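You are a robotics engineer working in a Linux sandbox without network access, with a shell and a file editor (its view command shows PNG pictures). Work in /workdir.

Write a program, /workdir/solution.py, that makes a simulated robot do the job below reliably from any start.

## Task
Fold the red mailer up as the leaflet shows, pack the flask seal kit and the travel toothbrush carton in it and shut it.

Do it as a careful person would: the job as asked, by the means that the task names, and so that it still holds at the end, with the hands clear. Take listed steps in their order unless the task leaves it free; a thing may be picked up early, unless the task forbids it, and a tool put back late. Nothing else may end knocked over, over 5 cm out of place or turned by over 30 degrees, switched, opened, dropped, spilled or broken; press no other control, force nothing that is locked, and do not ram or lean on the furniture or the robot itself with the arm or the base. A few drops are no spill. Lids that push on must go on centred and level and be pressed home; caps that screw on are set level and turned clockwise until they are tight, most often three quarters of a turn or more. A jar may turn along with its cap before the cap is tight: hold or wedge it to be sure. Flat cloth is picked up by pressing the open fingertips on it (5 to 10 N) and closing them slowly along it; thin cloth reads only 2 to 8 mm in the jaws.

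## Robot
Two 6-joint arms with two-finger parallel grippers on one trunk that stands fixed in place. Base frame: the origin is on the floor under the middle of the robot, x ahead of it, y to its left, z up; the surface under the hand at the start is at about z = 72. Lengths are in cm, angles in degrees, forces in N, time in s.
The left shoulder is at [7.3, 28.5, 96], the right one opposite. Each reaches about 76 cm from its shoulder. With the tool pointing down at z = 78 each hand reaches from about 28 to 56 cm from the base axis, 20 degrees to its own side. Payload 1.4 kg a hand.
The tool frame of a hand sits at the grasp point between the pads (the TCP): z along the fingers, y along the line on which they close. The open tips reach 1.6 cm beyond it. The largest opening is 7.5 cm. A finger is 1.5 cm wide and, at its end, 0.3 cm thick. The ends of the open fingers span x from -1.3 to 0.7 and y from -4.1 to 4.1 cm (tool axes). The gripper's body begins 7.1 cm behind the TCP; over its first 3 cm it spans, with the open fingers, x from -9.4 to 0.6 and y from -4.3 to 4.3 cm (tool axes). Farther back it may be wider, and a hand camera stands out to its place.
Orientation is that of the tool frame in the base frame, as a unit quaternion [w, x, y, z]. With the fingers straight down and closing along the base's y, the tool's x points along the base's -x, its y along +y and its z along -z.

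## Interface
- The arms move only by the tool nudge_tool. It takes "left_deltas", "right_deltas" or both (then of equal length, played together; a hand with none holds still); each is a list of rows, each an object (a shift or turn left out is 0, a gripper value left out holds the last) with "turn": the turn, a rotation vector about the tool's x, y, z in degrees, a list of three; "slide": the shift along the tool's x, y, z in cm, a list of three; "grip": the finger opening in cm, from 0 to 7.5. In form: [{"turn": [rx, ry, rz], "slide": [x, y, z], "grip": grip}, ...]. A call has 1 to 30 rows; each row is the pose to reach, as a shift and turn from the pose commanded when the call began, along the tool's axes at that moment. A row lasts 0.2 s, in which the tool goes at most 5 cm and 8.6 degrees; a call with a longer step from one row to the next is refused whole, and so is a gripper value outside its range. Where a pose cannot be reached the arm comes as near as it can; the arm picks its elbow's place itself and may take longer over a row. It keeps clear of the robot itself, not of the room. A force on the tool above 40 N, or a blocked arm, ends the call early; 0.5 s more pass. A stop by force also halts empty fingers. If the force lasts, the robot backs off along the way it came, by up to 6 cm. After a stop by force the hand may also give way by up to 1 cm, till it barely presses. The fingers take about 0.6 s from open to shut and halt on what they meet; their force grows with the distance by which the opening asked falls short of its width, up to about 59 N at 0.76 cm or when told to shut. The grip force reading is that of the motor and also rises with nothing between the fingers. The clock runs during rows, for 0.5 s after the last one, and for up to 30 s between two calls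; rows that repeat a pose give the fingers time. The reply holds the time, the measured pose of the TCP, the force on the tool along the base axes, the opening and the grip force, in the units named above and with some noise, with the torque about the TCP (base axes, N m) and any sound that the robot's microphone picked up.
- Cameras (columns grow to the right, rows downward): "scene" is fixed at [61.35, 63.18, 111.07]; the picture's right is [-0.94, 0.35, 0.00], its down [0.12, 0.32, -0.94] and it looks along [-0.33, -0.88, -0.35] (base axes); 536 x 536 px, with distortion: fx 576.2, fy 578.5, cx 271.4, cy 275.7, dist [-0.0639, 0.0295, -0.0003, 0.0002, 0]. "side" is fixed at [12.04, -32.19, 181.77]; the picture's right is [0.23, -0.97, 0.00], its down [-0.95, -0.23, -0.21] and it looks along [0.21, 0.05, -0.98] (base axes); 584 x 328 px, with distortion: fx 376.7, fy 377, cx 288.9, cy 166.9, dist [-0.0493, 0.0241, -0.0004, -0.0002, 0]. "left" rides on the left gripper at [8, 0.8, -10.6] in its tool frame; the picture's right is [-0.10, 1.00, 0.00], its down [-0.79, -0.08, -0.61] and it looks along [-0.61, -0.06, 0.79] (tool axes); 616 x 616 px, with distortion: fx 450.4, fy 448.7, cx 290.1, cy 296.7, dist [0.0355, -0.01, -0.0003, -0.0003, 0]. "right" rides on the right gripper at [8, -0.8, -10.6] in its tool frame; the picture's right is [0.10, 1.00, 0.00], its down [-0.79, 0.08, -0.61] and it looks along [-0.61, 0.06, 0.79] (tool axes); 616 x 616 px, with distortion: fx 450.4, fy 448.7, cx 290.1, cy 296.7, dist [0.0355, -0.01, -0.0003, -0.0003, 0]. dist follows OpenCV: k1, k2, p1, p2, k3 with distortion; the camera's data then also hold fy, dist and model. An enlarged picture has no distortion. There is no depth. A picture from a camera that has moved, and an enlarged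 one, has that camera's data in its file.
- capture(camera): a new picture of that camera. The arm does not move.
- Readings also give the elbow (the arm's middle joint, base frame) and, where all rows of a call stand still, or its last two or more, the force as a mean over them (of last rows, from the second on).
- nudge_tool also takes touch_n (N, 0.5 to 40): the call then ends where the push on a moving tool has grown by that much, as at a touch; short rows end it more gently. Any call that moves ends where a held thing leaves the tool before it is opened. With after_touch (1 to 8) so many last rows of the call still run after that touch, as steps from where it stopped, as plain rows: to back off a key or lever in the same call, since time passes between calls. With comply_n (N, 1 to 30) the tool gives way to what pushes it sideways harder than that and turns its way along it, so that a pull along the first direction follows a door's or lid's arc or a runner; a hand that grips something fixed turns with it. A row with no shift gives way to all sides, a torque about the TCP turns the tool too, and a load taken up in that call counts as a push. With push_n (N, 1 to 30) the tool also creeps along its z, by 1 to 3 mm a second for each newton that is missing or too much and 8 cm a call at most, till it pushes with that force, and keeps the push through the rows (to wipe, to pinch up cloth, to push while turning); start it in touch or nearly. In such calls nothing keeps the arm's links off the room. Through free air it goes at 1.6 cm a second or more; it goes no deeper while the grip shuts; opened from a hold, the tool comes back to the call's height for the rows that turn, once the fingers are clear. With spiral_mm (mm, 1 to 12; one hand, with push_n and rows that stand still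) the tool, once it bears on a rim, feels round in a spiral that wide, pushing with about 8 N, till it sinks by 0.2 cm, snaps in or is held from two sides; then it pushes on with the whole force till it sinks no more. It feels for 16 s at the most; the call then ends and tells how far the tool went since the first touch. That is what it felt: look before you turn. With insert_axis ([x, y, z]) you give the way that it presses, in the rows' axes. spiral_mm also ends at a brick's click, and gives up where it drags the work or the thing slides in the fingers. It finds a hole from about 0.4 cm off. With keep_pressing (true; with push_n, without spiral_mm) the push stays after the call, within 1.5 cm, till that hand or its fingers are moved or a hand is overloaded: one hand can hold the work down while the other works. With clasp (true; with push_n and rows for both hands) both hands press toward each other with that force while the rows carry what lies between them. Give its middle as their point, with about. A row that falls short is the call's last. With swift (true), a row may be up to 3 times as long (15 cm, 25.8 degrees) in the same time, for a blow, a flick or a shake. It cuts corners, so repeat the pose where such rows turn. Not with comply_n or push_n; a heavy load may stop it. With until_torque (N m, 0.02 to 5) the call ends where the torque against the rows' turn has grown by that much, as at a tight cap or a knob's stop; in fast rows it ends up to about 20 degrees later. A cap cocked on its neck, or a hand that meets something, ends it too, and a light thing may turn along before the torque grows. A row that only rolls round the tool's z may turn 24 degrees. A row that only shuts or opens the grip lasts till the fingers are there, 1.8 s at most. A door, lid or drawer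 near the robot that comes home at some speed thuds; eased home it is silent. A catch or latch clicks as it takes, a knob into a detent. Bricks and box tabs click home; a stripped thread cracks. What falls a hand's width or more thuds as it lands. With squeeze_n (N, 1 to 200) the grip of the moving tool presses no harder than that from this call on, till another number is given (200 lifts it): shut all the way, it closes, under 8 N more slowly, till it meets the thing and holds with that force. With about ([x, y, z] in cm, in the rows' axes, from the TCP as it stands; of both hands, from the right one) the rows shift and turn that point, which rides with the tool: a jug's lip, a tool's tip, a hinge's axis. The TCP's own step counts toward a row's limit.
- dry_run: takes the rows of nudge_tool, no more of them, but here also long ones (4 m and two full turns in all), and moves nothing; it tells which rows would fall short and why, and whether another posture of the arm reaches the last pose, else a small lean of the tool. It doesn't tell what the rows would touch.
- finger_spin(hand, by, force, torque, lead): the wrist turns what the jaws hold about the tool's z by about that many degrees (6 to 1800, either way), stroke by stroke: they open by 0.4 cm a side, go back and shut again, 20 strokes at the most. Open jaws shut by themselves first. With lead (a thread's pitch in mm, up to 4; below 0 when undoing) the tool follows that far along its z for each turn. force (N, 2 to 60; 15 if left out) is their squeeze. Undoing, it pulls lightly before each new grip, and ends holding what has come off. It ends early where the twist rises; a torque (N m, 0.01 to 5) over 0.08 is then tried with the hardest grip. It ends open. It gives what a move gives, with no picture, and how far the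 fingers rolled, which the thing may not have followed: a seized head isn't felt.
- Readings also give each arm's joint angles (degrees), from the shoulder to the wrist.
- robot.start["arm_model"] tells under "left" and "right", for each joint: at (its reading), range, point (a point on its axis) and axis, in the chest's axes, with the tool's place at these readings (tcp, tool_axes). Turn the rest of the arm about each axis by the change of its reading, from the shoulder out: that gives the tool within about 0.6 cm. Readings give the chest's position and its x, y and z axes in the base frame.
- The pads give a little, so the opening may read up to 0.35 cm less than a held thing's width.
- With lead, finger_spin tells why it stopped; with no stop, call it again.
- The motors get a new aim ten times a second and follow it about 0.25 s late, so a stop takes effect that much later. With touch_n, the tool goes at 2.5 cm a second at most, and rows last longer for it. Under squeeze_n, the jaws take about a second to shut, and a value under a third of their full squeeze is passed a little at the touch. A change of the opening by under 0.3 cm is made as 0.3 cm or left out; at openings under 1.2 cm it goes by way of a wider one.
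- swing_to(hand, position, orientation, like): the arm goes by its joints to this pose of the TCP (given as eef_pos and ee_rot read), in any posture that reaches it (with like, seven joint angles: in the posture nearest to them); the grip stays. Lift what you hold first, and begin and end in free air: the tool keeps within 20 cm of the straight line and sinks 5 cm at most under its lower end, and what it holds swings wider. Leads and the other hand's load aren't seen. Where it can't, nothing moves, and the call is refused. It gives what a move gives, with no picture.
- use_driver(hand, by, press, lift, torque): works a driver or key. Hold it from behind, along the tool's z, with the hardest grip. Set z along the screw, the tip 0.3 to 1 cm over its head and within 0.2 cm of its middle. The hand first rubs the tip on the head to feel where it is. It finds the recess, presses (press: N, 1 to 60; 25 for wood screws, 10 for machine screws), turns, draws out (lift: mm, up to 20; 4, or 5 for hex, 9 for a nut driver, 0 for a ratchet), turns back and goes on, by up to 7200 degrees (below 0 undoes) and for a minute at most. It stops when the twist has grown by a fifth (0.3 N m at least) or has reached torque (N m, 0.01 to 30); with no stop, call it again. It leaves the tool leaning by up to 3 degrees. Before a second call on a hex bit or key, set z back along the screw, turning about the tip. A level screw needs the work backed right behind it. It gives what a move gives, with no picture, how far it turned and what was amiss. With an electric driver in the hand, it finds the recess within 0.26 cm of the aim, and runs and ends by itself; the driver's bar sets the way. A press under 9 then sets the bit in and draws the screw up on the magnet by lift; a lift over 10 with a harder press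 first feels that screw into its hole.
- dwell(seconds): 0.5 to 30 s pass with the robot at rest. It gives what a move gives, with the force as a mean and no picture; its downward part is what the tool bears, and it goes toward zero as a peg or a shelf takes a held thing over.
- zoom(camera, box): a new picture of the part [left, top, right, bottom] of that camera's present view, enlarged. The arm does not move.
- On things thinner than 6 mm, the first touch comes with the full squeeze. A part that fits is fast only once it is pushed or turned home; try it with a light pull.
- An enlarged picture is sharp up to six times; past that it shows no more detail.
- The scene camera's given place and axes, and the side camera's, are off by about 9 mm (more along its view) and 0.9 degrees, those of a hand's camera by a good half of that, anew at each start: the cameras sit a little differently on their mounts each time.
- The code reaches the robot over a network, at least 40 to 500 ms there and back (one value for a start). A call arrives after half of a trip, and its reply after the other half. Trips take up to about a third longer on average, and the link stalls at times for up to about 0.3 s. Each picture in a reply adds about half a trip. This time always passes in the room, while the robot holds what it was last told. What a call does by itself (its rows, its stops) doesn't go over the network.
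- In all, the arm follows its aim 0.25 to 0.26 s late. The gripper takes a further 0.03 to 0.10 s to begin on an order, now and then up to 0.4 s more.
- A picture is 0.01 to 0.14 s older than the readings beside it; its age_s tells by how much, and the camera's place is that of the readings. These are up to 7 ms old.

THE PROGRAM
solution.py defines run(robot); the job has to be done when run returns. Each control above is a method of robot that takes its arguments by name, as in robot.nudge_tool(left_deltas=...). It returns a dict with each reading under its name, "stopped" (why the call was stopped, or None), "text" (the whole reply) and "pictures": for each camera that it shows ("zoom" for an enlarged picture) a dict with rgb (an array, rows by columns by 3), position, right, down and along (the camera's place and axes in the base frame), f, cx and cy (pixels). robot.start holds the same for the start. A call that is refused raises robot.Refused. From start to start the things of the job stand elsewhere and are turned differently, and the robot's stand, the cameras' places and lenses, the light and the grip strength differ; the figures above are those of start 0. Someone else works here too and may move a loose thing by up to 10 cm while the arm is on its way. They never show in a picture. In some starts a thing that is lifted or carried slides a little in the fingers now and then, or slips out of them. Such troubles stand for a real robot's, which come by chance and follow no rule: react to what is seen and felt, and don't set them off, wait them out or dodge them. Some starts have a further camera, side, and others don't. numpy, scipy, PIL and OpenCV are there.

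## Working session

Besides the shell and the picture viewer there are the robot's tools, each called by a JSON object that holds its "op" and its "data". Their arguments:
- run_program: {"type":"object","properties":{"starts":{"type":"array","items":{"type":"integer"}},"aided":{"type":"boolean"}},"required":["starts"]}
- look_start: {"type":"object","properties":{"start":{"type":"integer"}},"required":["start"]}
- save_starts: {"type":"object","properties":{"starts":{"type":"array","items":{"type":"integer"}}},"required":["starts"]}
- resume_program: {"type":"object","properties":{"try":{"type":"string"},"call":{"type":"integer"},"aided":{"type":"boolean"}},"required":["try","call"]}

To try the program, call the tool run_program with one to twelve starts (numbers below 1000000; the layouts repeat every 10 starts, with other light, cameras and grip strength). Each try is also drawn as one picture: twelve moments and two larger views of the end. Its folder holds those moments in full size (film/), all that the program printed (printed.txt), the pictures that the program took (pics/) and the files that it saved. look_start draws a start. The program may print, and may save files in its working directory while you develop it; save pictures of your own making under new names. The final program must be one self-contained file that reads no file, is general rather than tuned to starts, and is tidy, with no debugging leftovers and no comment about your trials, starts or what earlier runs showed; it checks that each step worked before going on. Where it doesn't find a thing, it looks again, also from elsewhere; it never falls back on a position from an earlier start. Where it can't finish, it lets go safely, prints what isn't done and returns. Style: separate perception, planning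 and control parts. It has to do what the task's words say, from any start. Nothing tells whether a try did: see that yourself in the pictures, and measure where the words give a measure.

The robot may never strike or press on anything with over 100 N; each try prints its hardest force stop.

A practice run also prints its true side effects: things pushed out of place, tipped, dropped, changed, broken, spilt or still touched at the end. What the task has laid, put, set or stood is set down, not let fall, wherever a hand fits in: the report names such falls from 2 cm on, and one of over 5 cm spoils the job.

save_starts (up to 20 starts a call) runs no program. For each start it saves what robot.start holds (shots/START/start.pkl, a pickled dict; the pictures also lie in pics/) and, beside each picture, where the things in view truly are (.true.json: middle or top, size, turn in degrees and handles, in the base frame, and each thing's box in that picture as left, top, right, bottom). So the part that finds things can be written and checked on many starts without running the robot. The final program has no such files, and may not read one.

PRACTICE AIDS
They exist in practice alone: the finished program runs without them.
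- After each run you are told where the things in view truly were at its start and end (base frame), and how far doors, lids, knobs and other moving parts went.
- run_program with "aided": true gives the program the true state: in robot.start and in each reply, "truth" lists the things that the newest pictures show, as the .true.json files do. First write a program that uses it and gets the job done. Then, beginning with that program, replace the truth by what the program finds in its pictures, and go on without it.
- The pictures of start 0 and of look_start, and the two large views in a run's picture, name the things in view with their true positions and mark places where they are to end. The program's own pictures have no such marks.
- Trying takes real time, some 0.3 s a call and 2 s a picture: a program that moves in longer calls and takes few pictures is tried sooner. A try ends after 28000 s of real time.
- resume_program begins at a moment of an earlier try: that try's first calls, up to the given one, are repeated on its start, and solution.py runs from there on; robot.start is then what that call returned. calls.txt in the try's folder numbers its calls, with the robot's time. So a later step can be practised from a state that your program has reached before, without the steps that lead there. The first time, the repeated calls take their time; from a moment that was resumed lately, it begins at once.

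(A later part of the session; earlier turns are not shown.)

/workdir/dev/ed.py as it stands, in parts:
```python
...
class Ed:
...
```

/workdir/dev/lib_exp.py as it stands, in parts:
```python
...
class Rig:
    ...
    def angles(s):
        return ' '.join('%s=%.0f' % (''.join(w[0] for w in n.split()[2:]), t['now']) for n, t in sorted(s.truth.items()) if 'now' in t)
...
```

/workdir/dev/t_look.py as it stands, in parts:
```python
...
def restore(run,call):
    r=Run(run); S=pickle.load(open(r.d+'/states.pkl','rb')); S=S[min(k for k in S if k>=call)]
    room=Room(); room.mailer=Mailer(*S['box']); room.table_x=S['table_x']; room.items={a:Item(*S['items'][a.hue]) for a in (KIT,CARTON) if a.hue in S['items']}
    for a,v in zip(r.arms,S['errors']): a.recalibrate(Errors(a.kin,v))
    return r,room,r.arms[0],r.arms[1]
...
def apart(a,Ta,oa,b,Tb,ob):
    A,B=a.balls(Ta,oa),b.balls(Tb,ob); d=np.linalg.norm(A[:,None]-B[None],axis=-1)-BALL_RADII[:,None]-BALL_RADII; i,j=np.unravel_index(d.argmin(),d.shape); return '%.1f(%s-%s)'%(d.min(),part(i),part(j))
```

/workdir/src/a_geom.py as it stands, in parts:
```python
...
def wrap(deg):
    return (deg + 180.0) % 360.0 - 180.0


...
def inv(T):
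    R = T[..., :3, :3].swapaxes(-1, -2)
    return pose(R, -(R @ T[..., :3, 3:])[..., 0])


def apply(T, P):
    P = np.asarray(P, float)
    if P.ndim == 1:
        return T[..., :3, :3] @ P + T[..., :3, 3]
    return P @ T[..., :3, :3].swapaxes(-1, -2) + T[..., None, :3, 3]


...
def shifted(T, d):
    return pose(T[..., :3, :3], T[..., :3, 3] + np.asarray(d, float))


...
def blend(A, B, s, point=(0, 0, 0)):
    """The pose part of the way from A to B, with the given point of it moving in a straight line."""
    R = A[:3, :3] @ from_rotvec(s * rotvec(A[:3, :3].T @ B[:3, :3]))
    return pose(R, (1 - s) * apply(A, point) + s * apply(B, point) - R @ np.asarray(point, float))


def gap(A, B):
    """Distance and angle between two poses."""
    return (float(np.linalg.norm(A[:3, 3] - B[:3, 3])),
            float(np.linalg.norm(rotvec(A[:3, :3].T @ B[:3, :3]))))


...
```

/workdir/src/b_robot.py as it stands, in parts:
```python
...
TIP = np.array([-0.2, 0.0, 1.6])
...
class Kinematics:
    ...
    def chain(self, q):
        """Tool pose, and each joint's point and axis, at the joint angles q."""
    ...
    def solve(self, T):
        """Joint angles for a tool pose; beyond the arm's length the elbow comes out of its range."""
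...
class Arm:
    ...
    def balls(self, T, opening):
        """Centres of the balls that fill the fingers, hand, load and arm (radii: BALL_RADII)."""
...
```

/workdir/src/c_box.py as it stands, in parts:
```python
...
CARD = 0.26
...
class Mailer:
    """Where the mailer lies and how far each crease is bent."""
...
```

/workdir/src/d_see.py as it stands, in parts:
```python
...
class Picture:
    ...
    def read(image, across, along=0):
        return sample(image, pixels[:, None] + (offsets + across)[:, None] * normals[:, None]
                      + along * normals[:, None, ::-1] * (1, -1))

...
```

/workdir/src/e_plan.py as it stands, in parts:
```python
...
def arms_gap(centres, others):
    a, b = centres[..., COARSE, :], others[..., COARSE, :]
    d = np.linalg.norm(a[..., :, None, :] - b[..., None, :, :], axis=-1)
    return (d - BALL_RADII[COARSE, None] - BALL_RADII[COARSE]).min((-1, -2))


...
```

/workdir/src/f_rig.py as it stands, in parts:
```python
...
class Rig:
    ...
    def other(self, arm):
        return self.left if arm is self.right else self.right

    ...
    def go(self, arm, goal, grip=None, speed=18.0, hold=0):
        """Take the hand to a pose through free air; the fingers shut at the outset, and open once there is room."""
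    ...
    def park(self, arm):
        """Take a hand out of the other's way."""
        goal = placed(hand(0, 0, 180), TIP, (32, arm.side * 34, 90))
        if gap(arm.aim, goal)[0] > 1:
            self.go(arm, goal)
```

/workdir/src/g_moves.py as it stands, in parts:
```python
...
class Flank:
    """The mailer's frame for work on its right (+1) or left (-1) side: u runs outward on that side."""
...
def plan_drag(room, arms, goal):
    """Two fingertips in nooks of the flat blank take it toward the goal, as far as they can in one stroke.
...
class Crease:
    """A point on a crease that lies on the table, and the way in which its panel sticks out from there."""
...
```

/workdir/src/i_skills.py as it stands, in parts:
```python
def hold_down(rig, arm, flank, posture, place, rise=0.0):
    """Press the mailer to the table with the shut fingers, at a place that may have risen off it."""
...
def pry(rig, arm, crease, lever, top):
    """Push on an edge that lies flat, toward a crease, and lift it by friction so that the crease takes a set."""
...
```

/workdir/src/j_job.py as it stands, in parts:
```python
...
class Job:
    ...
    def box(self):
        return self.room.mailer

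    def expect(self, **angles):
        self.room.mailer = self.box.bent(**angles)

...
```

View /tmp/a.png

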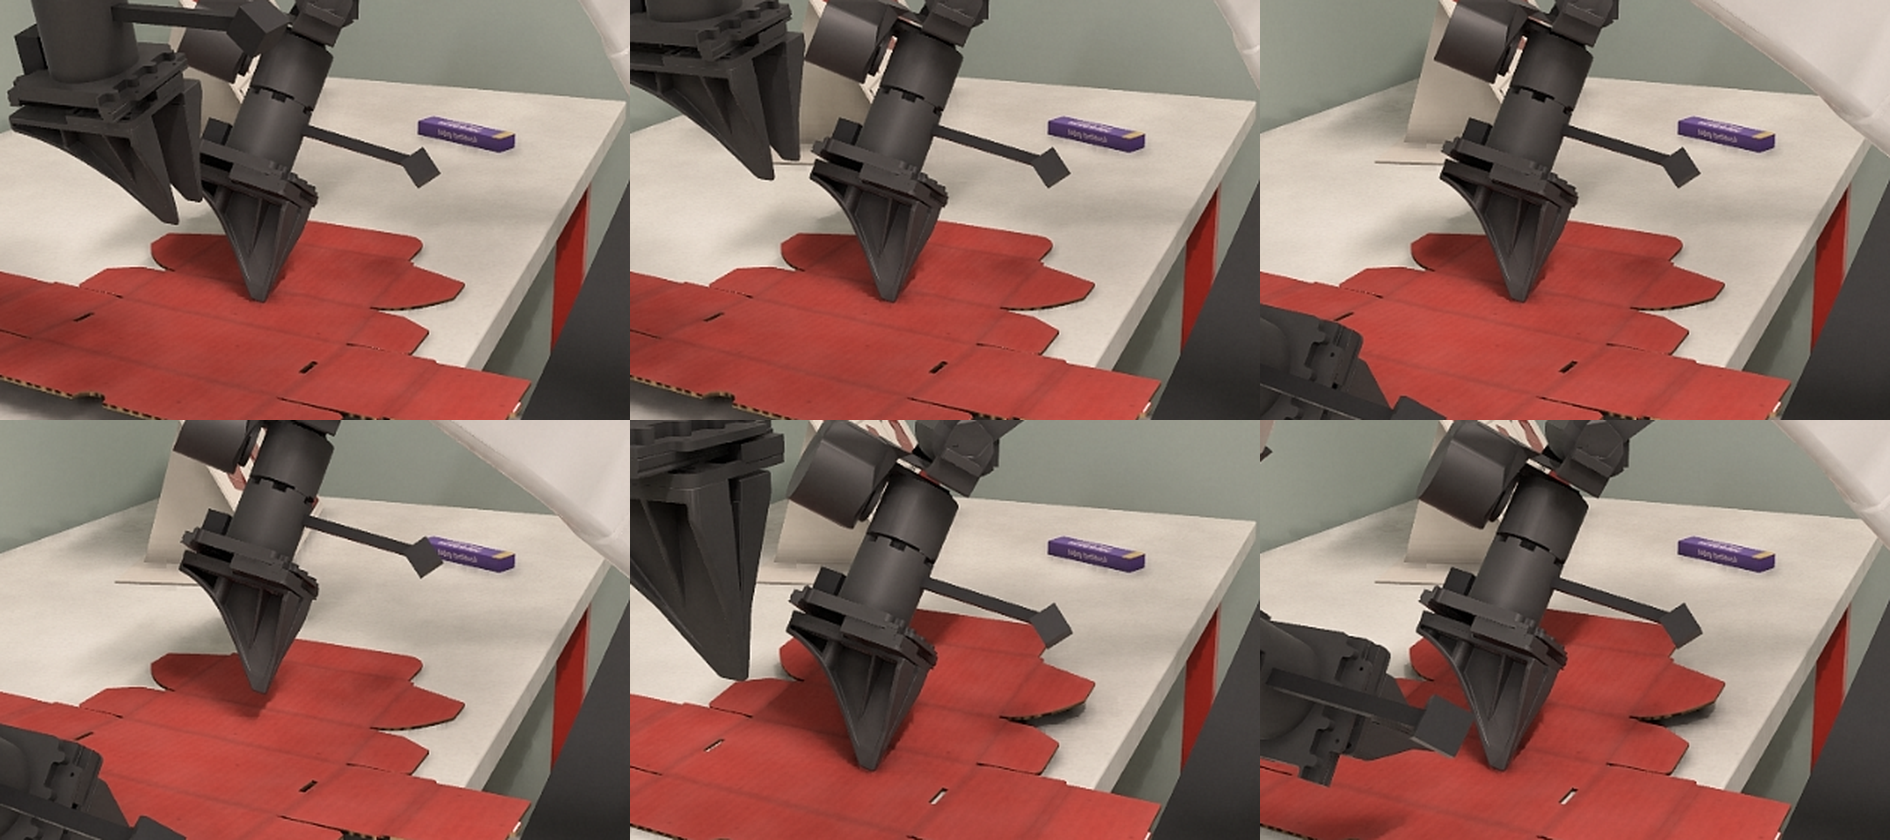

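```bash
cd /workdir; cat src/b_robot.py src/e_plan.py; dev/lg 79 9 | head -20; dev/lg 79 3 | head -30
```

```text
# ===========================================================================
# The robot: kinematics, the errors of its readings, and its bulk
# ===========================================================================

TIP = np.array([-0.2, 0.0, 1.6])
FULL_OPEN = 7.5
JOINT_STIFFNESS = np.array([80.0, 80.0, 80.0, 13.0, 12.0, 13.0])
JOINT_STICTION = np.array([0.17, 0.42, 0.28, 0.25, 0.28, 0.22])


class Kinematics:
    """One arm: shoulder yaw, three pitches, wrist yaw and roll, from the robot's own description."""

    def __init__(self, model, chest):
        keep = [0, 1, 3, 4, 5, 6]
        self.at = np.array(model['at'], float)[keep]
        self.range = np.array(model['range'], float)[keep]
        self.point = np.array(model['point'], float)[keep] + chest
        self.axis = unit(np.array(model['axis'], float)[keep])
        self.tool = pose(nearest_rotation(np.transpose(model['tool_axes'])), np.add(model['tcp'], chest))
        T, p, axes = self.chain([0, 0, 90, 0, 90, 0])
        centre = np.array([p[4, 0], p[0, 1], p[5, 2]])
        self.sense = np.sign(axes[0, 2])
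        self.wrist = apply(inv(T), centre) * (1, 0, 1)
        self.shoulder = (p[1, 0] - p[0, 0], p[1, 2])
        self.links = (p[2, 2] - p[1, 2], np.linalg.norm(p[3] - p[2]), centre[0] - p[3, 0])
        self.crook = bearing(p[3, 0] - p[2, 0], p[3, 2] - p[2, 2])

    def chain(self, q):
        """Tool pose, and each joint's point and axis, at the joint angles q."""
        q = np.asarray(q, float)
        T = pose(p=np.zeros(q.shape[:-1] + (3,)))
        points, axes = [], []
        for i in range(6):
            points.append(apply(T, self.point[i]))
            axes.append(T[..., :3, :3] @ self.axis[i])
            T = T @ turn_about(self.point[i], self.axis[i], q[..., i] - self.at[i])
        return T @ self.tool, np.stack(points, -2), np.stack(axes, -2)

    def solve(self, T):
        """Joint angles for a tool pose; beyond the arm's length the elbow comes out of its range."""
        upper, fore, last = self.links
        d = apply(T, self.wrist) - self.point[0]
        yaw = bearing(d[..., 0], d[..., 1])
        R = rot(UP, -yaw) @ T[..., :3, :3]
        x, z = R[..., 0], R[..., 2]
        pitch = bearing(z[..., 0], -z[..., 2])
        out = np.hypot(d[..., 0], d[..., 1]) - self.shoulder[0] - last * cosd(pitch)
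        up = d[..., 2] + self.point[0, 2] - self.shoulder[1] + last * sind(pitch)
        c = (out ** 2 + up ** 2 - upper ** 2 - fore ** 2) / (2 * upper * fore)
        bend = np.degrees(np.arccos(np.clip(c, -1, 1)))
        shoulder = 90 - bearing(out, up) - bearing(upper + fore * cosd(bend), fore * sind(bend))
        elbow = bend + self.crook - 100 * np.maximum(c - 1, 0)
        x0 = np.stack([-sind(pitch), 0 * pitch, -cosd(pitch)], -1)
        roll = bearing((x * x0).sum(-1), (x * np.cross(z, x0)).sum(-1))
        swing = np.degrees(np.arcsin(np.clip(-z[..., 1], -1, 1)))
        return np.stack([self.sense * yaw, shoulder, elbow, wrap(pitch - shoulder - elbow + 90),
                         90 + self.sense * swing, self.sense * roll], -1)

    def margin(self, q):
        """Degrees left to the nearest end of a joint; a nearly straight elbow counts as one."""
        low = np.maximum(self.range[:, 0], (-180, -180, self.crook + 12, -180, 12, -180))
        high = np.minimum(self.range[:, 1], (180, 180, 180, 180, 168, 180))
        return np.minimum(q - low, high - q).min(-1)

    def gravity(self, q):
        """Rough torque of the arm's own weight on each joint (N m)."""
        T, points, axes = self.chain(q)
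        torque = np.zeros(np.shape(q))
        for mass, centre, joint in ((1.5, points[..., 1:3, :].mean(-2), 1), (1.0, points[..., 2:4, :].mean(-2), 2),
                                    (0.4, points[..., 4, :], 3), (1.0, apply(T, (-4.3, 0, -10)), 5)):
            moment = (np.cross(centre[..., None, :] - points, -0.0981 * mass * UP) * axes).sum(-1)
            torque[..., :joint + 1] += moment[..., :joint + 1]
        return torque


class Errors:
    """How an arm truly lies against its readings: joint offsets, sag, its base and its camera's mount."""

    SPREAD = np.array([1.0, 1.0, 1.0, 3.5, 2.0, 2.0] + [0.35, 0.35, 0.7] + [0.5] * 3
                      + [0.01, 0.1, 0.1, 0.3, 0.3, 0.3] + [0.8] * 3 + [1.5, 0.4, 0.4])

    def __init__(self, kin, values=None):
        self.kin = kin
        self.values = np.zeros(24) if values is None else np.asarray(values, float)
        v = self.values
        self.offset, self.sag = v[:6], v[12:18]
        self.mount = pose(from_rotvec(v[9:12]), v[6:9])
        R = from_rotvec(v[18:21])
        self.base = pose(R, v[21:24] + kin.point[0] - R @ kin.point[0])

    def true_joints(self, q):
        return q + self.offset + self.sag * self.kin.gravity(q)

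    def true_pose(self, q):
        return self.base @ self.kin.chain(self.true_joints(q))[0]

    def readings(self, T):
        """The joint readings at which the tool truly has the pose T."""
        q = self.kin.solve(inv(self.base) @ T)
        return q - self.offset - self.sag * self.kin.gravity(q - self.offset)


def _finger_balls():
    """Balls [x, y, z, radius] that fill a finger whose pad lies in the plane y = 0."""
    balls = []
    for z, back, thick in ((1.38, -0.9, 0.3), (0.9, -1.3, 0.4), (0.3, -1.8, 0.55), (-0.4, -2.3, 0.75),
                           (-1.3, -3.0, 1.05), (-2.4, -4.0, 1.5), (-3.7, -5.7, 2.1), (-5.6, -9.4, 2.7)):
        r = max(thick / 2, 0.2)
        count = max(2, math.ceil((0.55 - back - 2 * r) / (1.8 * r)) + 1)
        balls += [(x, thick / 2, z, r) for x in np.linspace(back + r, 0.55 - r, count)]
    return np.array(balls)


def _palm_balls():
    balls = [(x, y, -8.5, 1.5) for x in (-8.0, -5.6, -3.2, -0.8) for y in (-2.9, -1.0, 1.0, 2.9)]
    balls += [(-4.3, 0, z, 3.1) for z in (-11.5, -14.0, -16.5, -19.0)]
    balls += [(x, 0.15 * x, -11.5, 1.0) for x in (0.0, 1.6, 3.2, 4.8, 6.4)]
    return np.array(balls + [(8.6, 1.3, -11.2, 1.9)])


FINGER_BALLS, PALM_BALLS = _finger_balls(), _palm_balls()
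FINGERS = 2 * len(FINGER_BALLS)
NO_LOAD = np.tile((-4.3, 0.0, -12.0), (5, 1))
ARM_RADII = [4.2, 4.5, 5.5, 5.2, 4.6, 4.2, 4.0, 3.8, 3.8, 3.2, 3.2, 3.0]
BALL_RADII = np.r_[FINGER_BALLS[:, 3], FINGER_BALLS[:, 3], PALM_BALLS[:, 3], [1.5] * len(NO_LOAD), ARM_RADII]
BALL_DEPTH = np.r_[FINGER_BALLS[:, 2], FINGER_BALLS[:, 2], np.full(len(BALL_RADII) - FINGERS, -10.0)]


def finger_centres(opening):
    finger = FINGER_BALLS[:, :3] + np.multiply.outer(opening, (0, 0.5, 0))[..., None, :]
    return np.concatenate([finger, finger * (1, -1, 1)], -2)


def resting(R, opening, point, target):
    """The pose with axes R that has `point` over the target and its lowest fingertip at the target's height."""
    T = placed(R, point, target)
    lowest = (apply(T, finger_centres(opening))[:, 2] - BALL_RADII[:FINGERS]).min()
    return shifted(T, (target[2] - lowest) * UP)


def camera_pose(picture):
    return pose(nearest_rotation(np.column_stack([picture[axis] for axis in ('right', 'down', 'along')])),
                picture['position'])


class Arm:
    """What is known of one arm: where it is, and what it was last told."""

    def __init__(self, name, start):
        self.name = name
        self.side = 1 if name == 'left' else -1
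        self.kin = Kinematics(start['arm_model'][name], np.array(start['chest position'], float))
        self.errors = Errors(self.kin)
        self.load = NO_LOAD
        self.read(start)
        self.forget_aim()
        self.mount = inv(self.raw) @ camera_pose(start['pictures'][name])

    def read(self, reply):
        w, x, y, z = reply[self.name + '_ee_rot']
        self.raw = pose(Rotation.from_quat((x, y, z, w)).as_matrix(), reply[self.name + '_eef_pos'])
        self.q = self.kin.solve(self.raw)
        self.pose = self.errors.true_pose(self.q)
        self.force = np.array(reply.get(self.name + '_mean force', reply[self.name + '_wrist_force']))
        self.opening = reply[self.name + '_grip_width']
        self.squeeze = reply[self.name + '_finger_force']

    def forget_aim(self):
        self.sent, self.aim = self.raw, self.pose
        self.push, self.point, self.grip = np.zeros(3), TIP, self.opening
        self.wanted, self.lead = self.q, np.zeros(6)

    def recalibrate(self, errors):
        self.errors = errors
        self.pose, self.aim = errors.true_pose(self.q), errors.true_pose(self.wanted)

    def miss(self):
        """How far the working point is from where it should be."""
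        return np.linalg.norm(apply(self.aim, self.point) - apply(self.pose, self.point))

    def camera(self, T):
        return T @ self.mount @ self.errors.mount

    def margin(self, T):
        return self.kin.margin(self.errors.readings(T))

    def order(self, T, push):
        """The next pose to ask for, so that the soft, sticky arm gets to the true pose T and exerts `push`."""
        q = self.errors.readings(T)
        self.lead = np.clip(self.lead + 2.5 * (q - self.wanted), -JOINT_STICTION, JOINT_STICTION)
        self.wanted = q
        _, points, axes = self.kin.chain(q + self.errors.offset)
        torque = np.cross(axes, apply(T, self.point) - points) @ push / 100
        q = q + self.lead + np.degrees(torque / JOINT_STIFFNESS)
        return self.kin.chain(np.clip(q, self.kin.range[:, 0] + 1, self.kin.range[:, 1] - 1))[0]

    def balls(self, T, opening):
        """Centres of the balls that fill the fingers, hand, load and arm (radii: BALL_RADII)."""
        _, points, _ = self.kin.chain(self.kin.solve(T))
        shoulder, elbow, pitch = (points[..., joint, :] for joint in (1, 2, 3))
        centre = apply(T, self.kin.wrist)
        out = unit(points[..., 4, :] - centre)
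        arm = [shoulder + s * (elbow - shoulder) for s in (0.6, 0.8)]
        arm += [elbow + s * (pitch - elbow) for s in np.linspace(0, 1, 7)]
        arm += [centre + 5 * out, centre + 8 * out, (pitch + centre + 7 * out) / 2]
        fingers = apply(T, finger_centres(np.broadcast_to(opening, T.shape[:-2])))
        palm = apply(T, np.concatenate([PALM_BALLS[:, :3] * (1, self.side, 1), self.load]))
        return np.concatenate([fingers, palm, np.stack(arm, -2)], -2)


# ===========================================================================
# Planning: what the arms must keep clear of, and ways through it
# ===========================================================================

Step = namedtuple('Step', 'pose grip push', defaults=(None, None))


def box_gap(points, centre, size):
    """Distance of points from a box that is square to their axes."""
    return np.linalg.norm(np.maximum(np.abs(points - centre) - np.multiply(size, 0.5), 0), axis=-1)


class Room:
    """The things on the table, and those in the mailer, as last seen."""

    KEEP_OUT = (((0, 0, 75), (34.4, 108, 30)), ((-4, 0, 110), (20, 30, 60)), ((85, -60, 85), (50, 84, 40)))

    def __init__(self):
        self.mailer = None
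        self.items = {}
        self.packed = []
        self.table_x = 32.0

    def gaps(self, points):
        """Distance of the points from each thing."""
        result = {'table': points[..., 2] - TABLE_Z}
        for i, (centre, size) in enumerate(self.KEEP_OUT):
            result['zone%d' % i] = box_gap(points, centre, size)
        for name, item in self.items.items():
            result[name] = box_gap(apply(inv(item.pose), points), 0, item.size)
        if self.mailer is not None:
            result.update(self.mailer.gaps(points))
        return result

    def clearance(self, arm, T, opening, other=None, skip=()):
        """The least gap between the arm and anything else, at each of the stacked poses T."""
        centres = arm.balls(T, opening)
        least = (np.min([g for name, g in self.gaps(centres).items() if name not in skip], 0) - BALL_RADII).min(-1)
        if other is not None:
            least = np.minimum(least, arms_gap(centres, other.balls(other.pose, other.opening)) - ARMS_APART)
        return least


ARMS_APART = 1.0


def arms_gap(centres, others):
    a, b = centres[..., COARSE, :], others[..., COARSE, :]
    d = np.linalg.norm(a[..., :, None, :] - b[..., None, :, :], axis=-1)
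    return (d - BALL_RADII[COARSE, None] - BALL_RADII[COARSE]).min((-1, -2))


COARSE = np.flatnonzero((BALL_RADII > 0.5) | (BALL_DEPTH > 1))
JOINT_REACH = np.array([0.8, 0.8, 0.7, 0.5, 0.4, 0.2])


def plan_transit(room, arm, other, goal, opening, berth=2.0):
    """Poses that lead the arm to the goal through free air, found by two trees that grow in joint space."""
    kin = arm.kin
    ends = [kin.solve(arm.aim), kin.solve(goal)]
    end_poses = kin.chain(ends)[0]
    end_gaps = room.clearance(arm, end_poses, opening, other)
    least_margin = min(3.0, arm.margin(end_poses).min() - 0.5)

    def length(a, b):
        return np.abs(a - b) @ JOINT_REACH

    def line(a, b, step):
        return np.linspace(a, b, int(length(a, b) / step) + 2)[1:]

    def free(a, b):
        q = line(a, b, 2.0)
        T = kin.chain(q)[0]
        need = np.min([np.minimum(berth, g - 0.25 + 0.08 * length(q, e)) for g, e in zip(end_gaps, ends)], 0)
        return arm.margin(T).min() >= least_margin and (room.clearance(arm, T, opening, other) >= need).all()

    def search():
        rng = np.random.default_rng(0)
        trees = [[[ends[0]]], [[ends[1]]]]
        for k in range(600):
            mine, theirs = trees[k % 2], trees[1 - k % 2]
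            if k < 8:
                target = kin.solve(shifted(end_poses[k % 2], (6, 12, 20, 28)[k // 2] * unit((-(k // 4) / 2, 0, 1))))
            else:
                target = ends[0] + rng.uniform(-0.1, 1.1, 6) * (ends[1] - ends[0]) + rng.normal(0, 22, 6)
            branch = min(mine, key=lambda path: length(path[-1], target))
            target = branch[-1] + (target - branch[-1]) * min(1, 40 / (length(branch[-1], target) + 1e-6))
            if not free(branch[-1], target):
                continue
            mine.append(branch + [target])
            for far in sorted(theirs, key=lambda path: length(path[-1], target))[:3]:
                if free(target, far[-1]):
                    return (mine[-1] + far[::-1])[::1 - 2 * (k % 2)]
        raise Trouble('no free way for the %s arm' % arm.name)

    path = ends if free(*ends) else search()
    i = 0
    while i < len(path) - 2:
        j = next(j for j in range(len(path) - 1, i, -1) if j == i + 1 or free(path[i], path[j]))
        path, i = path[:i + 1] + path[j:], i + 1
    return list(kin.chain(np.concatenate([line(a, b, 5.0) for a, b in zip(path, path[1:])]))[0][:-1]) + [goal]
--- 079_start9
blank [(17, 1.1), (22, 1.6), (22, 1.6)] 47.38 11.82 -145.53 true [48.8, 11.6, 72.1] -146.0
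#57 green [42.1, 41.84] err [0.77, 0.07] -0 [7.5, 5.2, 1.8]
#78 purple [30.47, -31.73] err [-0.56, -0.12] -2 [12.5, 3.2, 1.8]
#99  box 47.4 11.8 -146 err(-0.0 0.0 -0)  
== _drag [] 0 call 99 t 281.2
TROUBLE nudge_tool was refused: row 1 steps farther than a row can; nothing moved play:1030 _send:1021 call:2147 call:978
#106  box 47.5 11.8 -146 err(-0.1 0.0 -0)  
== _drag [] 1 call 106 t 289.1
#118  box 44.8 8.9 -174 err(0.1 0.1 -0)  
== _drag [] 2 call 118 t 327.8
#130  box 43.9 8.9 180 err(0.0 0.0 -1)  
== _loosen [] 0 call 130 t 360.7
#158  box 43.8 9.0 180 err(0.1 -0.1 -1) tilt9  front=0/0 back=9/9
== _loosen [] 1 call 158 t 432.2
#186  box 43.6 9.1 -180 err(0.2 -0.2 -0) tilt16  front=1/0 back=17/16
== _loosen [] 2 call 186 t 513.1
#217  box 43.4 9.0 -179 err(0.2 0.1 -0)  front=1/1 back=30/29
FAILED raising the front and back walls it would not stay run:2237 raise_walls:1839 until:2216 until:1679
--- 079_start3
blank [(20, 1.6), (22, 1.5), (22, 1.5)] 44.82 -1.48 -32.48 true [45.6, -2.0, 72.1] -33.0
#56 green [35.67, 27.83] err [0.32, 0.09] 0 [7.5, 5.2, 1.8]
#75 purple [44.64, -31.22] err [0.16, -0.34] -1 [12.5, 3.2, 1.8]
#94  box 44.7 -1.5 -33 err(-0.0 -0.1 -0)  
== _drag [] 0 call 94 t 243.0
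>> 104 _drag right hand out of reach, approached as far as the arm can: row 3 (row 3: the arm would meet the other arm; short by 1.8 cm and 0.0 degrees)
>> 104 _drag the left forearm leant on something, up to 7 N
TROUBLE the move ended early: out of reach logged:2213 _drag:1776 play:2159 play:1039
>> 105  the left forearm leant on something, up to 8 N
>> 112  right hand out of reach, approached as far as the arm can: row 3 (row 3: the arm would meet the other arm; short by 0.4 cm and 0.0 degrees)
>> 112  the right forearm leant on something, up to 5 N
#119  box 41.6 10.0 -136 err(0.0 -0.0 -0)  
== _drag [] 1 call 119 t 302.3
#131  box 44.4 8.8 -176 err(0.0 0.2 -1)  
== _drag [] 2 call 131 t 337.8
#143  box 43.6 8.6 180 err(-0.0 0.1 0)  
== _loosen [] 0 call 143 t 367.6
#173  box 43.5 8.8 180 err(0.0 0.1 0) tilt9  front=-0/0 back=10/9
== _loosen [] 1 call 173 t 435.1
stopped stopped in row 4 (left hand): the held thing left the tool; the commanded pose is now the measured one
#208  box 43.4 8.9 -180 err(0.1 -0.1 -0) tilt16  front=-0/0 back=16/16
== _loosen [] 2 call 208 t 518.3
#240  box 43.5 8.7 -180 err(0.1 0.1 -0)  front=1/1 back=29/28
FAILED raising the front and back walls it would not stay run:2237 raise_walls:1839 until:2216 until:1679
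```

```bash
cd /workdir; cat src/h_look.py src/c_box.py
```

```text
class Lookout:
    """Takes the hands' cameras to where they can see, and keeps the room up to date."""

    SEARCH_SPOTS = [(x, y) for y in (22, -22, 42, -44, 0) for x in (36, 53)]
    SOURCES = ((-0.4, 0.55, 0.8), (-0.62, 0.35, 0.8), (-0.12, 0.55, 0.85))
    LOW_SOURCES = ((0, 0.9, 0.42), (-0.3, 0.8, 0.55))

    def __init__(self, rig):
        self.rig, self.room = rig, rig.room
        self.fixed = [name for name in ('side', 'scene') if name in rig.robot.start['pictures']]

    def view(self, arm, target, distance, source):
        goal = plan_view(self.room, arm, self.rig.other(arm), np.asarray(target, float), distance, source)
        self.rig.go(arm, goal, FULL_OPEN, hold=2)
        return self.rig.picture(arm.name)

    def view_spot(self, x, y, distance):
        """A picture of a spot on the table from above, by the nearer hand."""
        arm = self.rig.left if y > 0 else self.rig.right
        back = arm.kin.point[0, :2] - (x, y)
        if abs(y) < 20:
            self.rig.park(self.rig.other(arm))
        return self.view(arm, (x, y, TABLE_Z), distance, (*(back / 110), 1))

    def find_blank(self, pictures):
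        for spots in ([], [(42, 12), (42, -12)], self.SEARCH_SPOTS):
            pictures = pictures + [self.view_spot(x, y, 40) for x, y in spots]
            box, score = search_mailer(Mailer(43, 0, 0), pictures, (18, 30, 175), (3, 3, 10))
            if score > 0.6:
                self.room.mailer, _ = search_mailer(box, pictures, (3, 3, 8), (1, 1, 2))
                return
        raise Trouble('the blank is nowhere to be seen')

    def survey(self):
        """Find the things roughly, then use the flat blank to learn how far the arms' readings are off."""
        rig, room = self.rig, self.room
        pictures = [Picture(data, rig.arms, name) for name, data in rig.robot.start['pictures'].items()]
        for article in (KIT, CARTON):
            for _, item in self._candidates(article, pictures)[:1]:
                room.items[article] = item
        self.find_blank(pictures)
        for seed in range(3):
            pictures = []
            for arm in rig.arms:
                rig.park(rig.other(arm))
                for T in plan_sightings(room, arm, rig.other(arm), 11, seed):
                    rig.go(arm, T, FULL_OPEN, hold=2)
                    pictures.append(rig.picture(arm.name))
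            if self._calibrate(pictures):
                room.table_x = min(room.table_x, max(apply(room.mailer.pose, OUTLINE)[:, 0].min() + 2, 25.0))
                return
            for arm in rig.arms:
                arm.recalibrate(Errors(arm.kin))
                rig.park(arm)
            self.find_blank([rig.picture(name) for name in self.fixed + ['left', 'right']])
        raise Trouble('the cameras do not agree about the blank')

    def _calibrate(self, pictures):
        """Fit the arms' errors to the pictures, each round starting from the last; tells whether they agree."""
        arms = self.rig.arms
        for rough in (True, False, False):
            sightings = list(filter(None, (sight_blank(picture, self.room.mailer, rough) for picture in pictures)))
            if len(sightings) < 4:
                return False
            errors, self.room.mailer, misses = calibrate(arms, sightings, self.room.mailer)
            for arm in arms:
                arm.recalibrate(errors[arm])
        return all(sum(s.arm is arm and miss < 3 for s, miss in zip(sightings, misses)) >= 9 for arm in arms)

    @staticmethod
    def _candidates(article, pictures):
        return sorted((found for p in pictures for found in search_item(article, p)), key=lambda found: -found[0])

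    def item(self, article):
        """Look closely at where an article lies on the table; search for it if it is no longer there."""
        def leads():
            if article in self.room.items:
                yield self.room.items[article].pose[:2, 3]
            for _, item in self._candidates(article, [self.rig.picture(name) for name in self.fixed])[:3]:
                yield item.pose[:2, 3]
            yield from self.SEARCH_SPOTS

        for spot in leads():
            for _ in range(3):
                found = self._candidates(article, [self.view_spot(*spot, 27)])
                if not found:
                    break
                score, item = found[0]
                if score > 0.7 and np.linalg.norm(item.pose[:2, 3] - spot) < 5:
                    self.room.items[article] = item
                    return item
                spot = item.pose[:2, 3]
        raise Trouble('the %s is nowhere to be seen on the table' % article.name)

    def still_there(self, arm, article):
        """Whether the article shows under the hand that hovers over it, and nowhere beside that place."""
        picture, item = self.rig.picture(arm.name), self.room.items[article]
        expected = grown(picture.paint([outline_of(item, picture)]), 0.7 * picture.scale(item.pose[:3, 3]))
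        hue = opened(picture.hues[article.hue], 2)
        return (hue & expected).sum() > 0.93 * hue.sum() + 300

    def mailer(self, *arms, **doubts):
        """Look at the mailer with the hands that are free: both, unless they are named."""
        arms, expected = arms or self.rig.arms, self.room.mailer
        target = apply(expected.pose, (0, 2, 2))
        choices = [[unit(source) * (1, arm.side, 1) for arm in arms]
                   for source in (self.LOW_SOURCES if expected.angles['lid'] > 30 else self.SOURCES)]
        for sources in sorted(choices, key=lambda choice: edge_on(expected, doubts, target + 37 * np.array(choice))):
            pictures = [self.view(arm, target, 37, source) for arm, source in zip(arms, sources)]
            box, verdict = track_mailer(expected, pictures, doubts)
            if verdict.sound:
                self.room.mailer = box
                return box
        raise Trouble('the mailer does not look as it should')


# ===========================================================================
# The mailer: u runs to its right, v to its back, w up; origin under the base's middle
# ===========================================================================

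CARD = 0.26


def _mirror(points):
    return [(-u, v) for u, v in reversed(points)]


def _panels():
    """name: (parent, point on the crease, crease axis, outline on the flat blank); the base can tip on its rear crease."""
    notch = [(1.08 * math.cos(a), -11.45 + 1.08 * math.sin(a)) for a in np.linspace(math.pi, 0, 7)]
    corner = [(6.07 + 2.2 * math.cos(a), 25.0 + 2.2 * math.sin(a)) for a in np.linspace(0, math.pi / 2, 5)]
    panels = {
        'base': (None, (0, 5.15), (-1, 0), [(-9.84, -5.15), (9.84, -5.15), (9.84, 5.15), (-9.84, 5.15)]),
        'front': ('base', (0, -5.15), (-1, 0),
                  [(-9.55, -11.45)] + notch + [(9.55, -11.45), (9.55, -5.15), (-9.55, -5.15)]),
        'back': ('base', (0, 5.15), (1, 0), [(-9.55, 5.15), (9.55, 5.15), (9.55, 11.5), (-9.55, 11.5)]),
        'lid': ('back', (0, 11.5), (1, 0), [(-8.75, 11.5), (8.75, 11.5), (8.75, 21.35), (-8.75, 21.35)]),
        'flap': ('lid', (0, 21.3), (1, 0), [(-8.27, 21.3), (8.27, 21.3)] + corner + _mirror(corner)),
    }
    ear = [(9.5, 5.5), (13.8, 5.5), (14.25, 5.95), (14.25, 9.66), (11.8, 11.11), (9.5, 11.28)]
    sided = {
        'front_ear': ('front', 9.5, [(u, -v) for u, v in reversed(ear)]),
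        'back_ear': ('back', 9.5, ear),
        'outer': ('base', 9.84, [(9.84, -5.31), (16.17, -5.31), (16.17, 5.31), (9.84, 5.31)]),
        'top': ('outer', 16.13, [(16.13, -4.88), (16.8, -4.86), (16.8, 4.86), (16.13, 4.88)]),
        'inner': ('top', 16.8, [(16.8, -4.86), (22.97, -4.56), (22.97, 4.56), (16.8, 4.86)]),
        'wing': ('lid', 8.69, [(8.69, 11.8), (9.63, 11.9), (10.47, 12.23), (11.36, 12.79), (12.45, 13.79),
                               (13.24, 14.72), (14.12, 16.05), (14.12, 18.85), (8.69, 20.9)]),
    }
    for side, s in (('R', 1), ('L', -1)):
        for name, (parent, u, outline) in sided.items():
            parent = parent + side if parent in sided else parent
            panels[name + side] = (parent, (s * u, 0), (0, -s), outline if s > 0 else _mirror(outline))
    return panels


PANELS = _panels()
OUTLINE = np.array([(u, v, 0) for panel in PANELS.values() for u, v in panel[3]])


def _carried(crease):
    """The panels that move with a crease."""
    return [crease] + [name for child in PANELS if PANELS[child][0] == crease for name in _carried(child)]


CARRIED = {name: _carried(name) for name in PANELS}


def panel_frames(angles):
    """Each panel's map from the flat blank into the box's frame."""
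    frames = {}
    for name, (parent, point, axis, _) in PANELS.items():
        frames[name] = frames.get(parent, np.eye(4)) @ turn_about((*point, CARD / 2), (*axis, 0), angles[name])
    return frames


def _hull(outline):
    """Outward edge normals and offsets of an outline's convex hull."""
    corners = cv2.convexHull(np.array(outline, np.float32))[:, 0].astype(float)
    normals = unit((np.roll(corners, -1, 0) - corners)[:, ::-1] * (1, -1))
    normals *= np.sign(((corners - corners.mean(0)) * normals).sum(1))[:, None]
    return normals, (normals * corners).sum(1)


HULLS = {name: _hull(panel[3]) for name, panel in PANELS.items()}


class Mailer:
    """Where the mailer lies and how far each crease is bent."""

    def __init__(self, x, y, yaw, angles=None):
        self.x, self.y, self.yaw = float(x), float(y), float(wrap(yaw))
        self.angles = dict(dict.fromkeys(PANELS, 0.0), **(angles or {}))
        self.pose = on_table(x, y, yaw)

    def bent(self, **angles):
        return Mailer(self.x, self.y, self.yaw, dict(self.angles, **angles))

    def at(self, x, y, yaw):
        return Mailer(x, y, yaw, self.angles)

    def frames(self):
        return {name: self.pose @ F for name, F in panel_frames(self.angles).items()}

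    def gaps(self, points):
        """Distance of the points from each panel."""
        result = {}
        for name, F in self.frames().items():
            P = apply(inv(F), points)
            normals, offsets = HULLS[name]
            beside = np.maximum((P[..., :2] @ normals.T - offsets).max(-1), 0)
            result[name] = np.hypot(beside, np.maximum(np.abs(P[..., 2] - CARD / 2) - CARD / 2, 0))
        return result


Article = namedtuple('Article', 'name hue size')
Item = namedtuple('Item', 'pose size')
KIT = Article('flask seal kit', 'green', (7.5, 5.2, 1.8))
CARTON = Article('travel toothbrush carton', 'purple', (12.5, 3.2, 1.8))
```

```bash
cd /workdir; sed -n 92,108p runs/079_start9/calls.txt | cut -c1-330; ls runs/079_start9; cat src/a_geom.py | sed -n 1,118p
```

```text
92 265.2 s nudge_tool
93 266.9 s nudge_tool
94 268.1 s nudge_tool
95 271.5 s nudge_tool
96 271.9 s capture
97 279.4 s nudge_tool
98 281.2 s nudge_tool
99 281.6 s capture
100 283.9 s nudge_tool
101 285.4 s nudge_tool
102 287.0 s nudge_tool
103 287.3 s capture
104 289.1 s nudge_tool
105 289.4 s capture
106 292.6 s nudge_tool
107 297.9 s nudge_tool
108 301.4 s nudge_tool
calls.txt
film
film.png
log.txt
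looks.pkl
pics
printed.txt
solution.py
start.pkl
states.pkl
import itertools
import math
import re
from collections import namedtuple
from contextlib import suppress
from functools import partial

import cv2
import numpy as np
from scipy.optimize import least_squares
from scipy.spatial.transform import Rotation

TABLE_Z = 72.0
UP = np.array([0.0, 0.0, 1.0])


class Trouble(Exception):
    """A step that could not be done."""


# ===========================================================================
# Geometry (cm and degrees; poses are 4 x 4 matrices, single or stacked)
# ===========================================================================

def sind(deg):
    return np.sin(np.radians(deg))


def cosd(deg):
    return np.cos(np.radians(deg))


def bearing(x, y):
    return np.degrees(np.arctan2(y, x))


def wrap(deg):
    return (deg + 180.0) % 360.0 - 180.0


def unit(v):
    v = np.asarray(v, float)
    return v / np.linalg.norm(v, axis=-1, keepdims=True)


def rot(axis, deg):
    x, y, z = unit(axis)
    K = np.array([[0, -z, y], [z, 0, -x], [-y, x, 0]])
    a = np.radians(np.asarray(deg, float))[..., None, None]
    return np.eye(3) + np.sin(a) * K + (1 - np.cos(a)) * (K @ K)


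def rotvec(R):
    return Rotation.from_matrix(R).as_rotvec(degrees=True)


def from_rotvec(v):
    return Rotation.from_rotvec(np.array(v, float), degrees=True).as_matrix()


def pose(R=np.eye(3), p=(0, 0, 0)):
    R, p = np.asarray(R, float), np.asarray(p, float)
    T = np.zeros(np.broadcast_shapes(R.shape[:-2], p.shape[:-1]) + (4, 4))
    T[..., :3, :3], T[..., :3, 3], T[..., 3, 3] = R, p, 1
    return T


def inv(T):
    R = T[..., :3, :3].swapaxes(-1, -2)
    return pose(R, -(R @ T[..., :3, 3:])[..., 0])


def apply(T, P):
    P = np.asarray(P, float)
    if P.ndim == 1:
        return T[..., :3, :3] @ P + T[..., :3, 3]
    return P @ T[..., :3, :3].swapaxes(-1, -2) + T[..., None, :3, 3]


def turn_about(point, axis, deg):
    R = rot(axis, deg)
    point = np.asarray(point, float)
    return pose(R, point - R @ point)


def shifted(T, d):
    return pose(T[..., :3, :3], T[..., :3, 3] + np.asarray(d, float))


def on_table(x, y, yaw):
    return pose(rot(UP, yaw), (x, y, TABLE_Z))


def blend(A, B, s, point=(0, 0, 0)):
    """The pose part of the way from A to B, with the given point of it moving in a straight line."""
    R = A[:3, :3] @ from_rotvec(s * rotvec(A[:3, :3].T @ B[:3, :3]))
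    return pose(R, (1 - s) * apply(A, point) + s * apply(B, point) - R @ np.asarray(point, float))


def gap(A, B):
    """Distance and angle between two poses."""
    return (float(np.linalg.norm(A[:3, 3] - B[:3, 3])),
            float(np.linalg.norm(rotvec(A[:3, :3].T @ B[:3, :3]))))


def nearest_rotation(M):
    u, _, vt = np.linalg.svd(np.asarray(M, float))
    return u @ vt


def hand(lean_x, lean_y, camera):
    """Tool axes: fingers down with the camera toward a bearing, then the wrist leant toward +x and +y."""
    return from_rotvec((-lean_y, lean_x, 0)) @ rot(UP, camera) @ np.diag([1.0, -1.0, -1.0])


def placed(R, point, target):
    """The pose with axes R that has its own `point` at `target`."""
    return pose(R, np.asarray(target, float) - R @ np.asarray(point, float))
```

```bash
cd /workdir; cat dev/t_look.py | head -70; sed -n 94,106p runs/079_start3/calls.txt; cat dev/ed.py
```

```text
# replay of looks: L = looks(run); pics, expected, truebox = L.load(i)
exec(open('/workdir/dev/t_see.py').read())
NAMES = {'front wall':'front','back wall':'back','lid':'lid','tuck flap':'flap'}
for _s,_l in (('left','L'),('right','R')):
    for _a,_b in (('front ear','front_ear'),('back ear','back_ear'),('outer wall','outer'),('wall top','top'),('inner wall','inner'),('lid wing','wing')): NAMES[_s+' '+_a]=_b+_l
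def short(n): return n.replace('front_ear','fe').replace('back_ear','be').replace('outer','o').replace('inner','i').replace('top','t').replace('wing','w')
def rundir(n): return glob.glob('/workdir/runs/%03d_start%s*'%(int(str(n).partition('.')[0]),str(n).partition('.')[2]))[0] if '.' not in str(n) else '/workdir/runs/%03d_start%s'%(int(n.split('.')[0]),n.split('.')[1])
class Run:
    def __init__(s,n):
        s.n=n; s.d=rundir(n); s.start=pickle.load(open(s.d+'/start.pkl','rb'))
        s.looks=pickle.load(open(s.d+'/looks.pkl','rb')) if os.path.exists(s.d+'/looks.pkl') else []
        caps=[int(l.split()[0]) for l in open(s.d+'/calls.txt') if l.split()[-1] in('capture','zoom')]
        fs=[f for f in sorted(glob.glob(s.d+'/pics/*.png'),key=lambda f:int(os.path.basename(f).split('_')[0])) if not os.path.basename(f).startswith('000')]
        s.files=dict(zip(caps[::-1],fs[::-1])); s.arms=[Arm('left',s.start),Arm('right',s.start)]
    def data(s,n):
        f=s.files[n]; c=json.load(open(f[:-4]+'.json')); c['rgb']=cv2.imread(f)[:,:,::-1].copy(); return c
    def picture(s,r):
        for a,(name,v,P,o) in zip(s.arms,r['arms']): a.errors=Errors(a.kin,v); a.pose=P; a.opening=o
        d=s.data(r['n']); p=Picture(d,s.arms,r['camera']); p.rgb=d['rgb']; p.truth=r['truth']; p.n=r['n']; return p
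    def index(s,n): return next(i for i,l in enumerate(s.looks) if l['pictures'][-1]['n']>=n)
    def load(s,i):
        l=s.looks[i]; pics=[s.picture(r) for r in l['pictures']]; seen={}
        for p in pics: seen.update(p.truth)
        ang={NAMES.get(n[11:],n):t['now'] for n,t in seen.items() if 'now' in t and n.startswith('red mailer')}
        e=Mailer(*l['expected']); t=seen.get('red mailer'); tb=None
        if t:
            P=l['gauge']@on_table(*t['centre'][:2],t['yaw']); tb=Mailer(P[0,3],P[1,3],bearing(P[0,0],P[1,0]),{**e.angles,**ang}); tb.known=ang
        return pics,e,l['doubts'],Mailer(*l['got']),tb
def bright(rgb): return np.clip(255*(rgb/255.)**0.75,0,255).astype(np.uint8)
def misfit_image(p,box):
    model,scale=silhouette(box,p),p.scale(box.pose[:3,3])
    _,labels=cv2.connectedComponents(opened(p.red,1).astype(np.uint8)); att=np.isin(labels,labels[model&(labels>0)])
    bad=opened(att&~model|model&p.light,0.3*scale)
    im=bright(p.rgb); im[p.hidden]=im[p.hidden]//2+np.uint8([0,0,90]); im[bad]=(255,255,0); return wire(p,box,im)
def restore(run,call):
    r=Run(run); S=pickle.load(open(r.d+'/states.pkl','rb')); S=S[min(k for k in S if k>=call)]
    room=Room(); room.mailer=Mailer(*S['box']); room.table_x=S['table_x']; room.items={a:Item(*S['items'][a.hue]) for a in (KIT,CARTON) if a.hue in S['items']}
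    for a,v in zip(r.arms,S['errors']): a.recalibrate(Errors(a.kin,v))
    return r,room,r.arms[0],r.arms[1]
def put(arm,T,opening=None):
    arm.pose=arm.aim=T; arm.q=arm.wanted=arm.errors.readings(T)
    if opening is not None: arm.opening=opening
def part(i): return 'f%.0f'%(1.6-BALL_DEPTH[i]) if i<FINGERS else ('cam' if FINGERS+20<=i<FINGERS+26 else 'palm' if i<FINGERS+20 else 'load' if i<FINGERS+31 else 'arm%d'%(i-FINGERS-31))
def near(room,arm,T,op,n=3,skip=0):
    C=arm.balls(T,op); far=np.flatnonzero(BALL_DEPTH<1.6-skip); G={k:(g-BALL_RADII)[far] for k,g in room.gaps(C).items()}
    return 'm%.0f '%arm.margin(T)+' '.join('%s:%.1f(%s)'%(k,g,part(far[i])) for g,k,i in sorted((g.min(),k,g.argmin()) for k,g in G.items())[:n])
def apart(a,Ta,oa,b,Tb,ob):
    A,B=a.balls(Ta,oa),b.balls(Tb,ob); d=np.linalg.norm(A[:,None]-B[None],axis=-1)-BALL_RADII[:,None]-BALL_RADII; i,j=np.unravel_index(d.argmin(),d.shape); return '%.1f(%s-%s)'%(d.min(),part(i),part(j))
94 243.1 s capture
95 246.5 s nudge_tool
96 250.0 s nudge_tool
97 253.6 s nudge_tool
98 260.7 s nudge_tool
99 261.9 s nudge_tool
100 263.6 s nudge_tool
101 270.3 s nudge_tool
102 275.5 s nudge_tool
103 277.0 s nudge_tool
104 278.2 s nudge_tool
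105 279.4 s nudge_tool
106 280.6 s nudge_tool
import sys
class Ed:
    def __init__(s,name): s.p=[f for f in __import__('glob').glob('/workdir/src/*.py')+['/workdir/dev/z_dev.py'] if f.split('/')[-1].startswith(name)][0]; s.t=open(s.p).read()
    def __enter__(s): return s
    def __exit__(s,e,*a):
        if e is None: open(s.p,'w').write(s.t)
    def r(s,a,b,n=1):
        assert s.t.count(a)==n,(s.p,s.t.count(a),a); s.t=s.t.replace(a,b)
    def cut(s,a,b,new):
        i=s.t.index(a); j=len(s.t) if b is None else s.t.index(b,i); s.t=s.t[:i]+new+s.t[j:]
```

```bash
cd /workdir; cat > /tmp/t1.py <<'E'
exec(open('/workdir/dev/t_look.py').read())
r,room,L,R=restore('79.3',94)
way,st=plan_drag(room,[L,R],(43,9,178))
print([ (a.name,st[a][0].place) for a in st])
for i in list(range(0,len(way),4))+[len(way)-1]:
    print(i,'%.0f %.0f %.0f'%(way[i].x,way[i].y,way[i].yaw),np.round(apply(st[L][1][i],TIP),0),np.round(apply(st[R][1][i],TIP),0),apart(L,st[L][1][i],0,R,st[R][1][i],0))
for a in (L,R):
    T=st[a][1][-1]; print(np.round(a.kin.solve(T)), np.round(a.kin.chain(a.kin.solve(T))[1],1).tolist())
E
python3 /tmp/t1.py; ls runs/079_start3/film
```

```text
[('left', array([-14.85,   5.9 ,   0.  ])), ('right', array([14.85, -5.9 ,  0.  ]))]
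0 45 -2 -33 [35. 11. 72.] [ 54. -14.  72.] 15.0(arm10-palm)
4 44 0 -48 [39. 15. 72.] [ 50. -15.  72.] 17.2(arm10-arm9)
8 44 2 -64 [43. 18. 72.] [ 45. -13.  72.] 17.2(arm10-arm10)
12 44 4 -80 [47. 20. 72.] [ 41. -11.  72.] 17.4(arm9-arm10)
16 43 6 -95 [51. 21. 72.] [36. -8. 72.] 15.8(palm-arm10)
20 43 8 -111 [54. 20. 72.] [32. -3. 72.] 13.1(arm6-arm10)
24 43 9 -127 [57. 17. 72.] [29.  1. 72.] 9.3(arm4-arm10)
28 43 9 -143 [58. 13. 72.] [28.  5. 72.] 5.5(arm3-arm11)
28 43 9 -143 [58. 13. 72.] [28.  5. 72.] 5.5(arm3-arm11)
[18. 72. 46. 45. 90.  0.] [[6.0, 30.0, 91.9], [7.9, 29.4, 96.0], [31.9, 21.8, 104.1], [55.2, 14.3, 97.9], [60.8, 12.5, 91.9], [58.2, 13.4, 87.4]]
[58. 55. 81. 44. 90. -0.] [[6.0, -30.0, 91.9], [7.1, -28.3, 96.0], [18.5, -9.9, 111.0], [29.8, 8.3, 97.6], [31.9, 11.6, 90.2], [29.8, 8.3, 86.7]]
00_0s.png
01_29s.png
02_65s.png
03_89s.png
04_116s.png
05_164s.png
06_199s.png
07_261s.png
08_329s.png
09_412s.png
10_510s.png
11_607s.png
```

```bash
cd /workdir; python3 - <<'E'
exec(open('dev/ed.py').read())
with Ed('i') as e:
    e.r("    rig.park(rig.other(arm))\n    rig.go(arm, shifted(T, (rise","    rig.go(arm, shifted(T, (rise")
with Ed('j') as e:
    e.r("""        hold_down(rig, holder, flank, (10, 30, 0), (0, 8.5, CARD))
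        pry(rig, worker, Crease(flank, (0, 5.15), (0, -1), 0), 15.8, 44 + 6 * attempt)
        self.expect(base=10, back=10)
""","""        rig.park(worker)
        hold_down(rig, holder, flank, (10, 30, 0), (0, 8.5, CARD))
        if self.box.angles['back'] < 7:
            pry(rig, worker, Crease(flank, (0, 5.15), (0, -1), 0), 15.8, 44 + 6 * attempt)
        self.expect(base=10, back=10)
""")
    e.r("        hold_down(rig, holder, Flank(self.box, 1), (0, -55","        rig.park(worker)\n        hold_down(rig, holder, Flank(self.box, 1), (0, -55")
    e.r("        hold_down(rig, holder, Flank(self.box, 1), (30, -8","        rig.park(worker)\n        hold_down(rig, holder, Flank(self.box, 1), (30, -8")
    e.r("        hold_down(rig, holder, Flank(self.box, -side), (25","        rig.park(worker)\n        hold_down(rig, holder, Flank(self.box, -side), (25")
with Ed('g') as e:
    e.r("1.5 * arms_gap(*[arm.balls(strokes","0.75 * arms_gap(*[arm.balls(strokes")
with Ed('f') as e:
    e.r("""            deltas = arguments[arm.name + '_deltas'] = []
            for step in steps:
                orders[arm] = step, arm.order(step.pose, step.push)
                D = inv(arm.sent) @ orders[arm][1]
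""","""            deltas = arguments[arm.name + '_deltas'] = []
            order = arm.sent
            for step in steps:
                order = within_a_row(order, arm.order(step.pose, step.push))
                orders[arm], D = (step, order), inv(arm.sent) @ order
""")
    e.r("""class Rig:
""","""def within_a_row(last, T):
    \"\"\"T, or as much of the way to it as one row may go.\"\"\"
    distance, angle = gap(last, T)
    return blend(last, T, 1 / max(1, distance / 4.8, angle / 8.3))


class Rig:
""")
E
cat > /tmp/t1.py <<'E'
exec(open('/workdir/dev/t_look.py').read())
r,room,L,R=restore('79.3',94)
for k,(x,y,yaw) in enumerate([(34.9,-13.3,-64),(44.7,-8.7,-168),(45.7,-7.1,-82),(45.6,-2,-33),(45.6,6.1,-102),(37.6,-3.2,-121),(44.7,-3.1,180),(45.8,-12.2,-125),(35.9,4.6,-110),(48.8,11.6,-146),(45,0,0),(45,0,20),(45,0,60),(45,0,120)]):
    room.mailer=Mailer(x,y,yaw); room.table_x=25 if k in (0,5,8) else 29; out=[]
    for i in range(6):
        try: way,st=plan_drag(room,[L,R],(43,9,178))
        except Trouble as e: out.append('X'); break
        room.mailer=way[-1]; out.append('%.0f'%way[-1].yaw)
        if abs(wrap(way[-1].yaw-178))<1: break
    print(k,out)
E
python3 /tmp/t1.py
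```

```text
0 ['-123', '178']
1 ['178']
2 ['-163', '178']
3 ['-119', '178']
4 ['-163', '178']
5 ['178']
6 ['178']
7 ['178']
8 ['178']
9 ['178']
10 ['55', '123', '162', '178']
11 ['123', '162', '178']
12 ['162', '178']
13 ['178']
```

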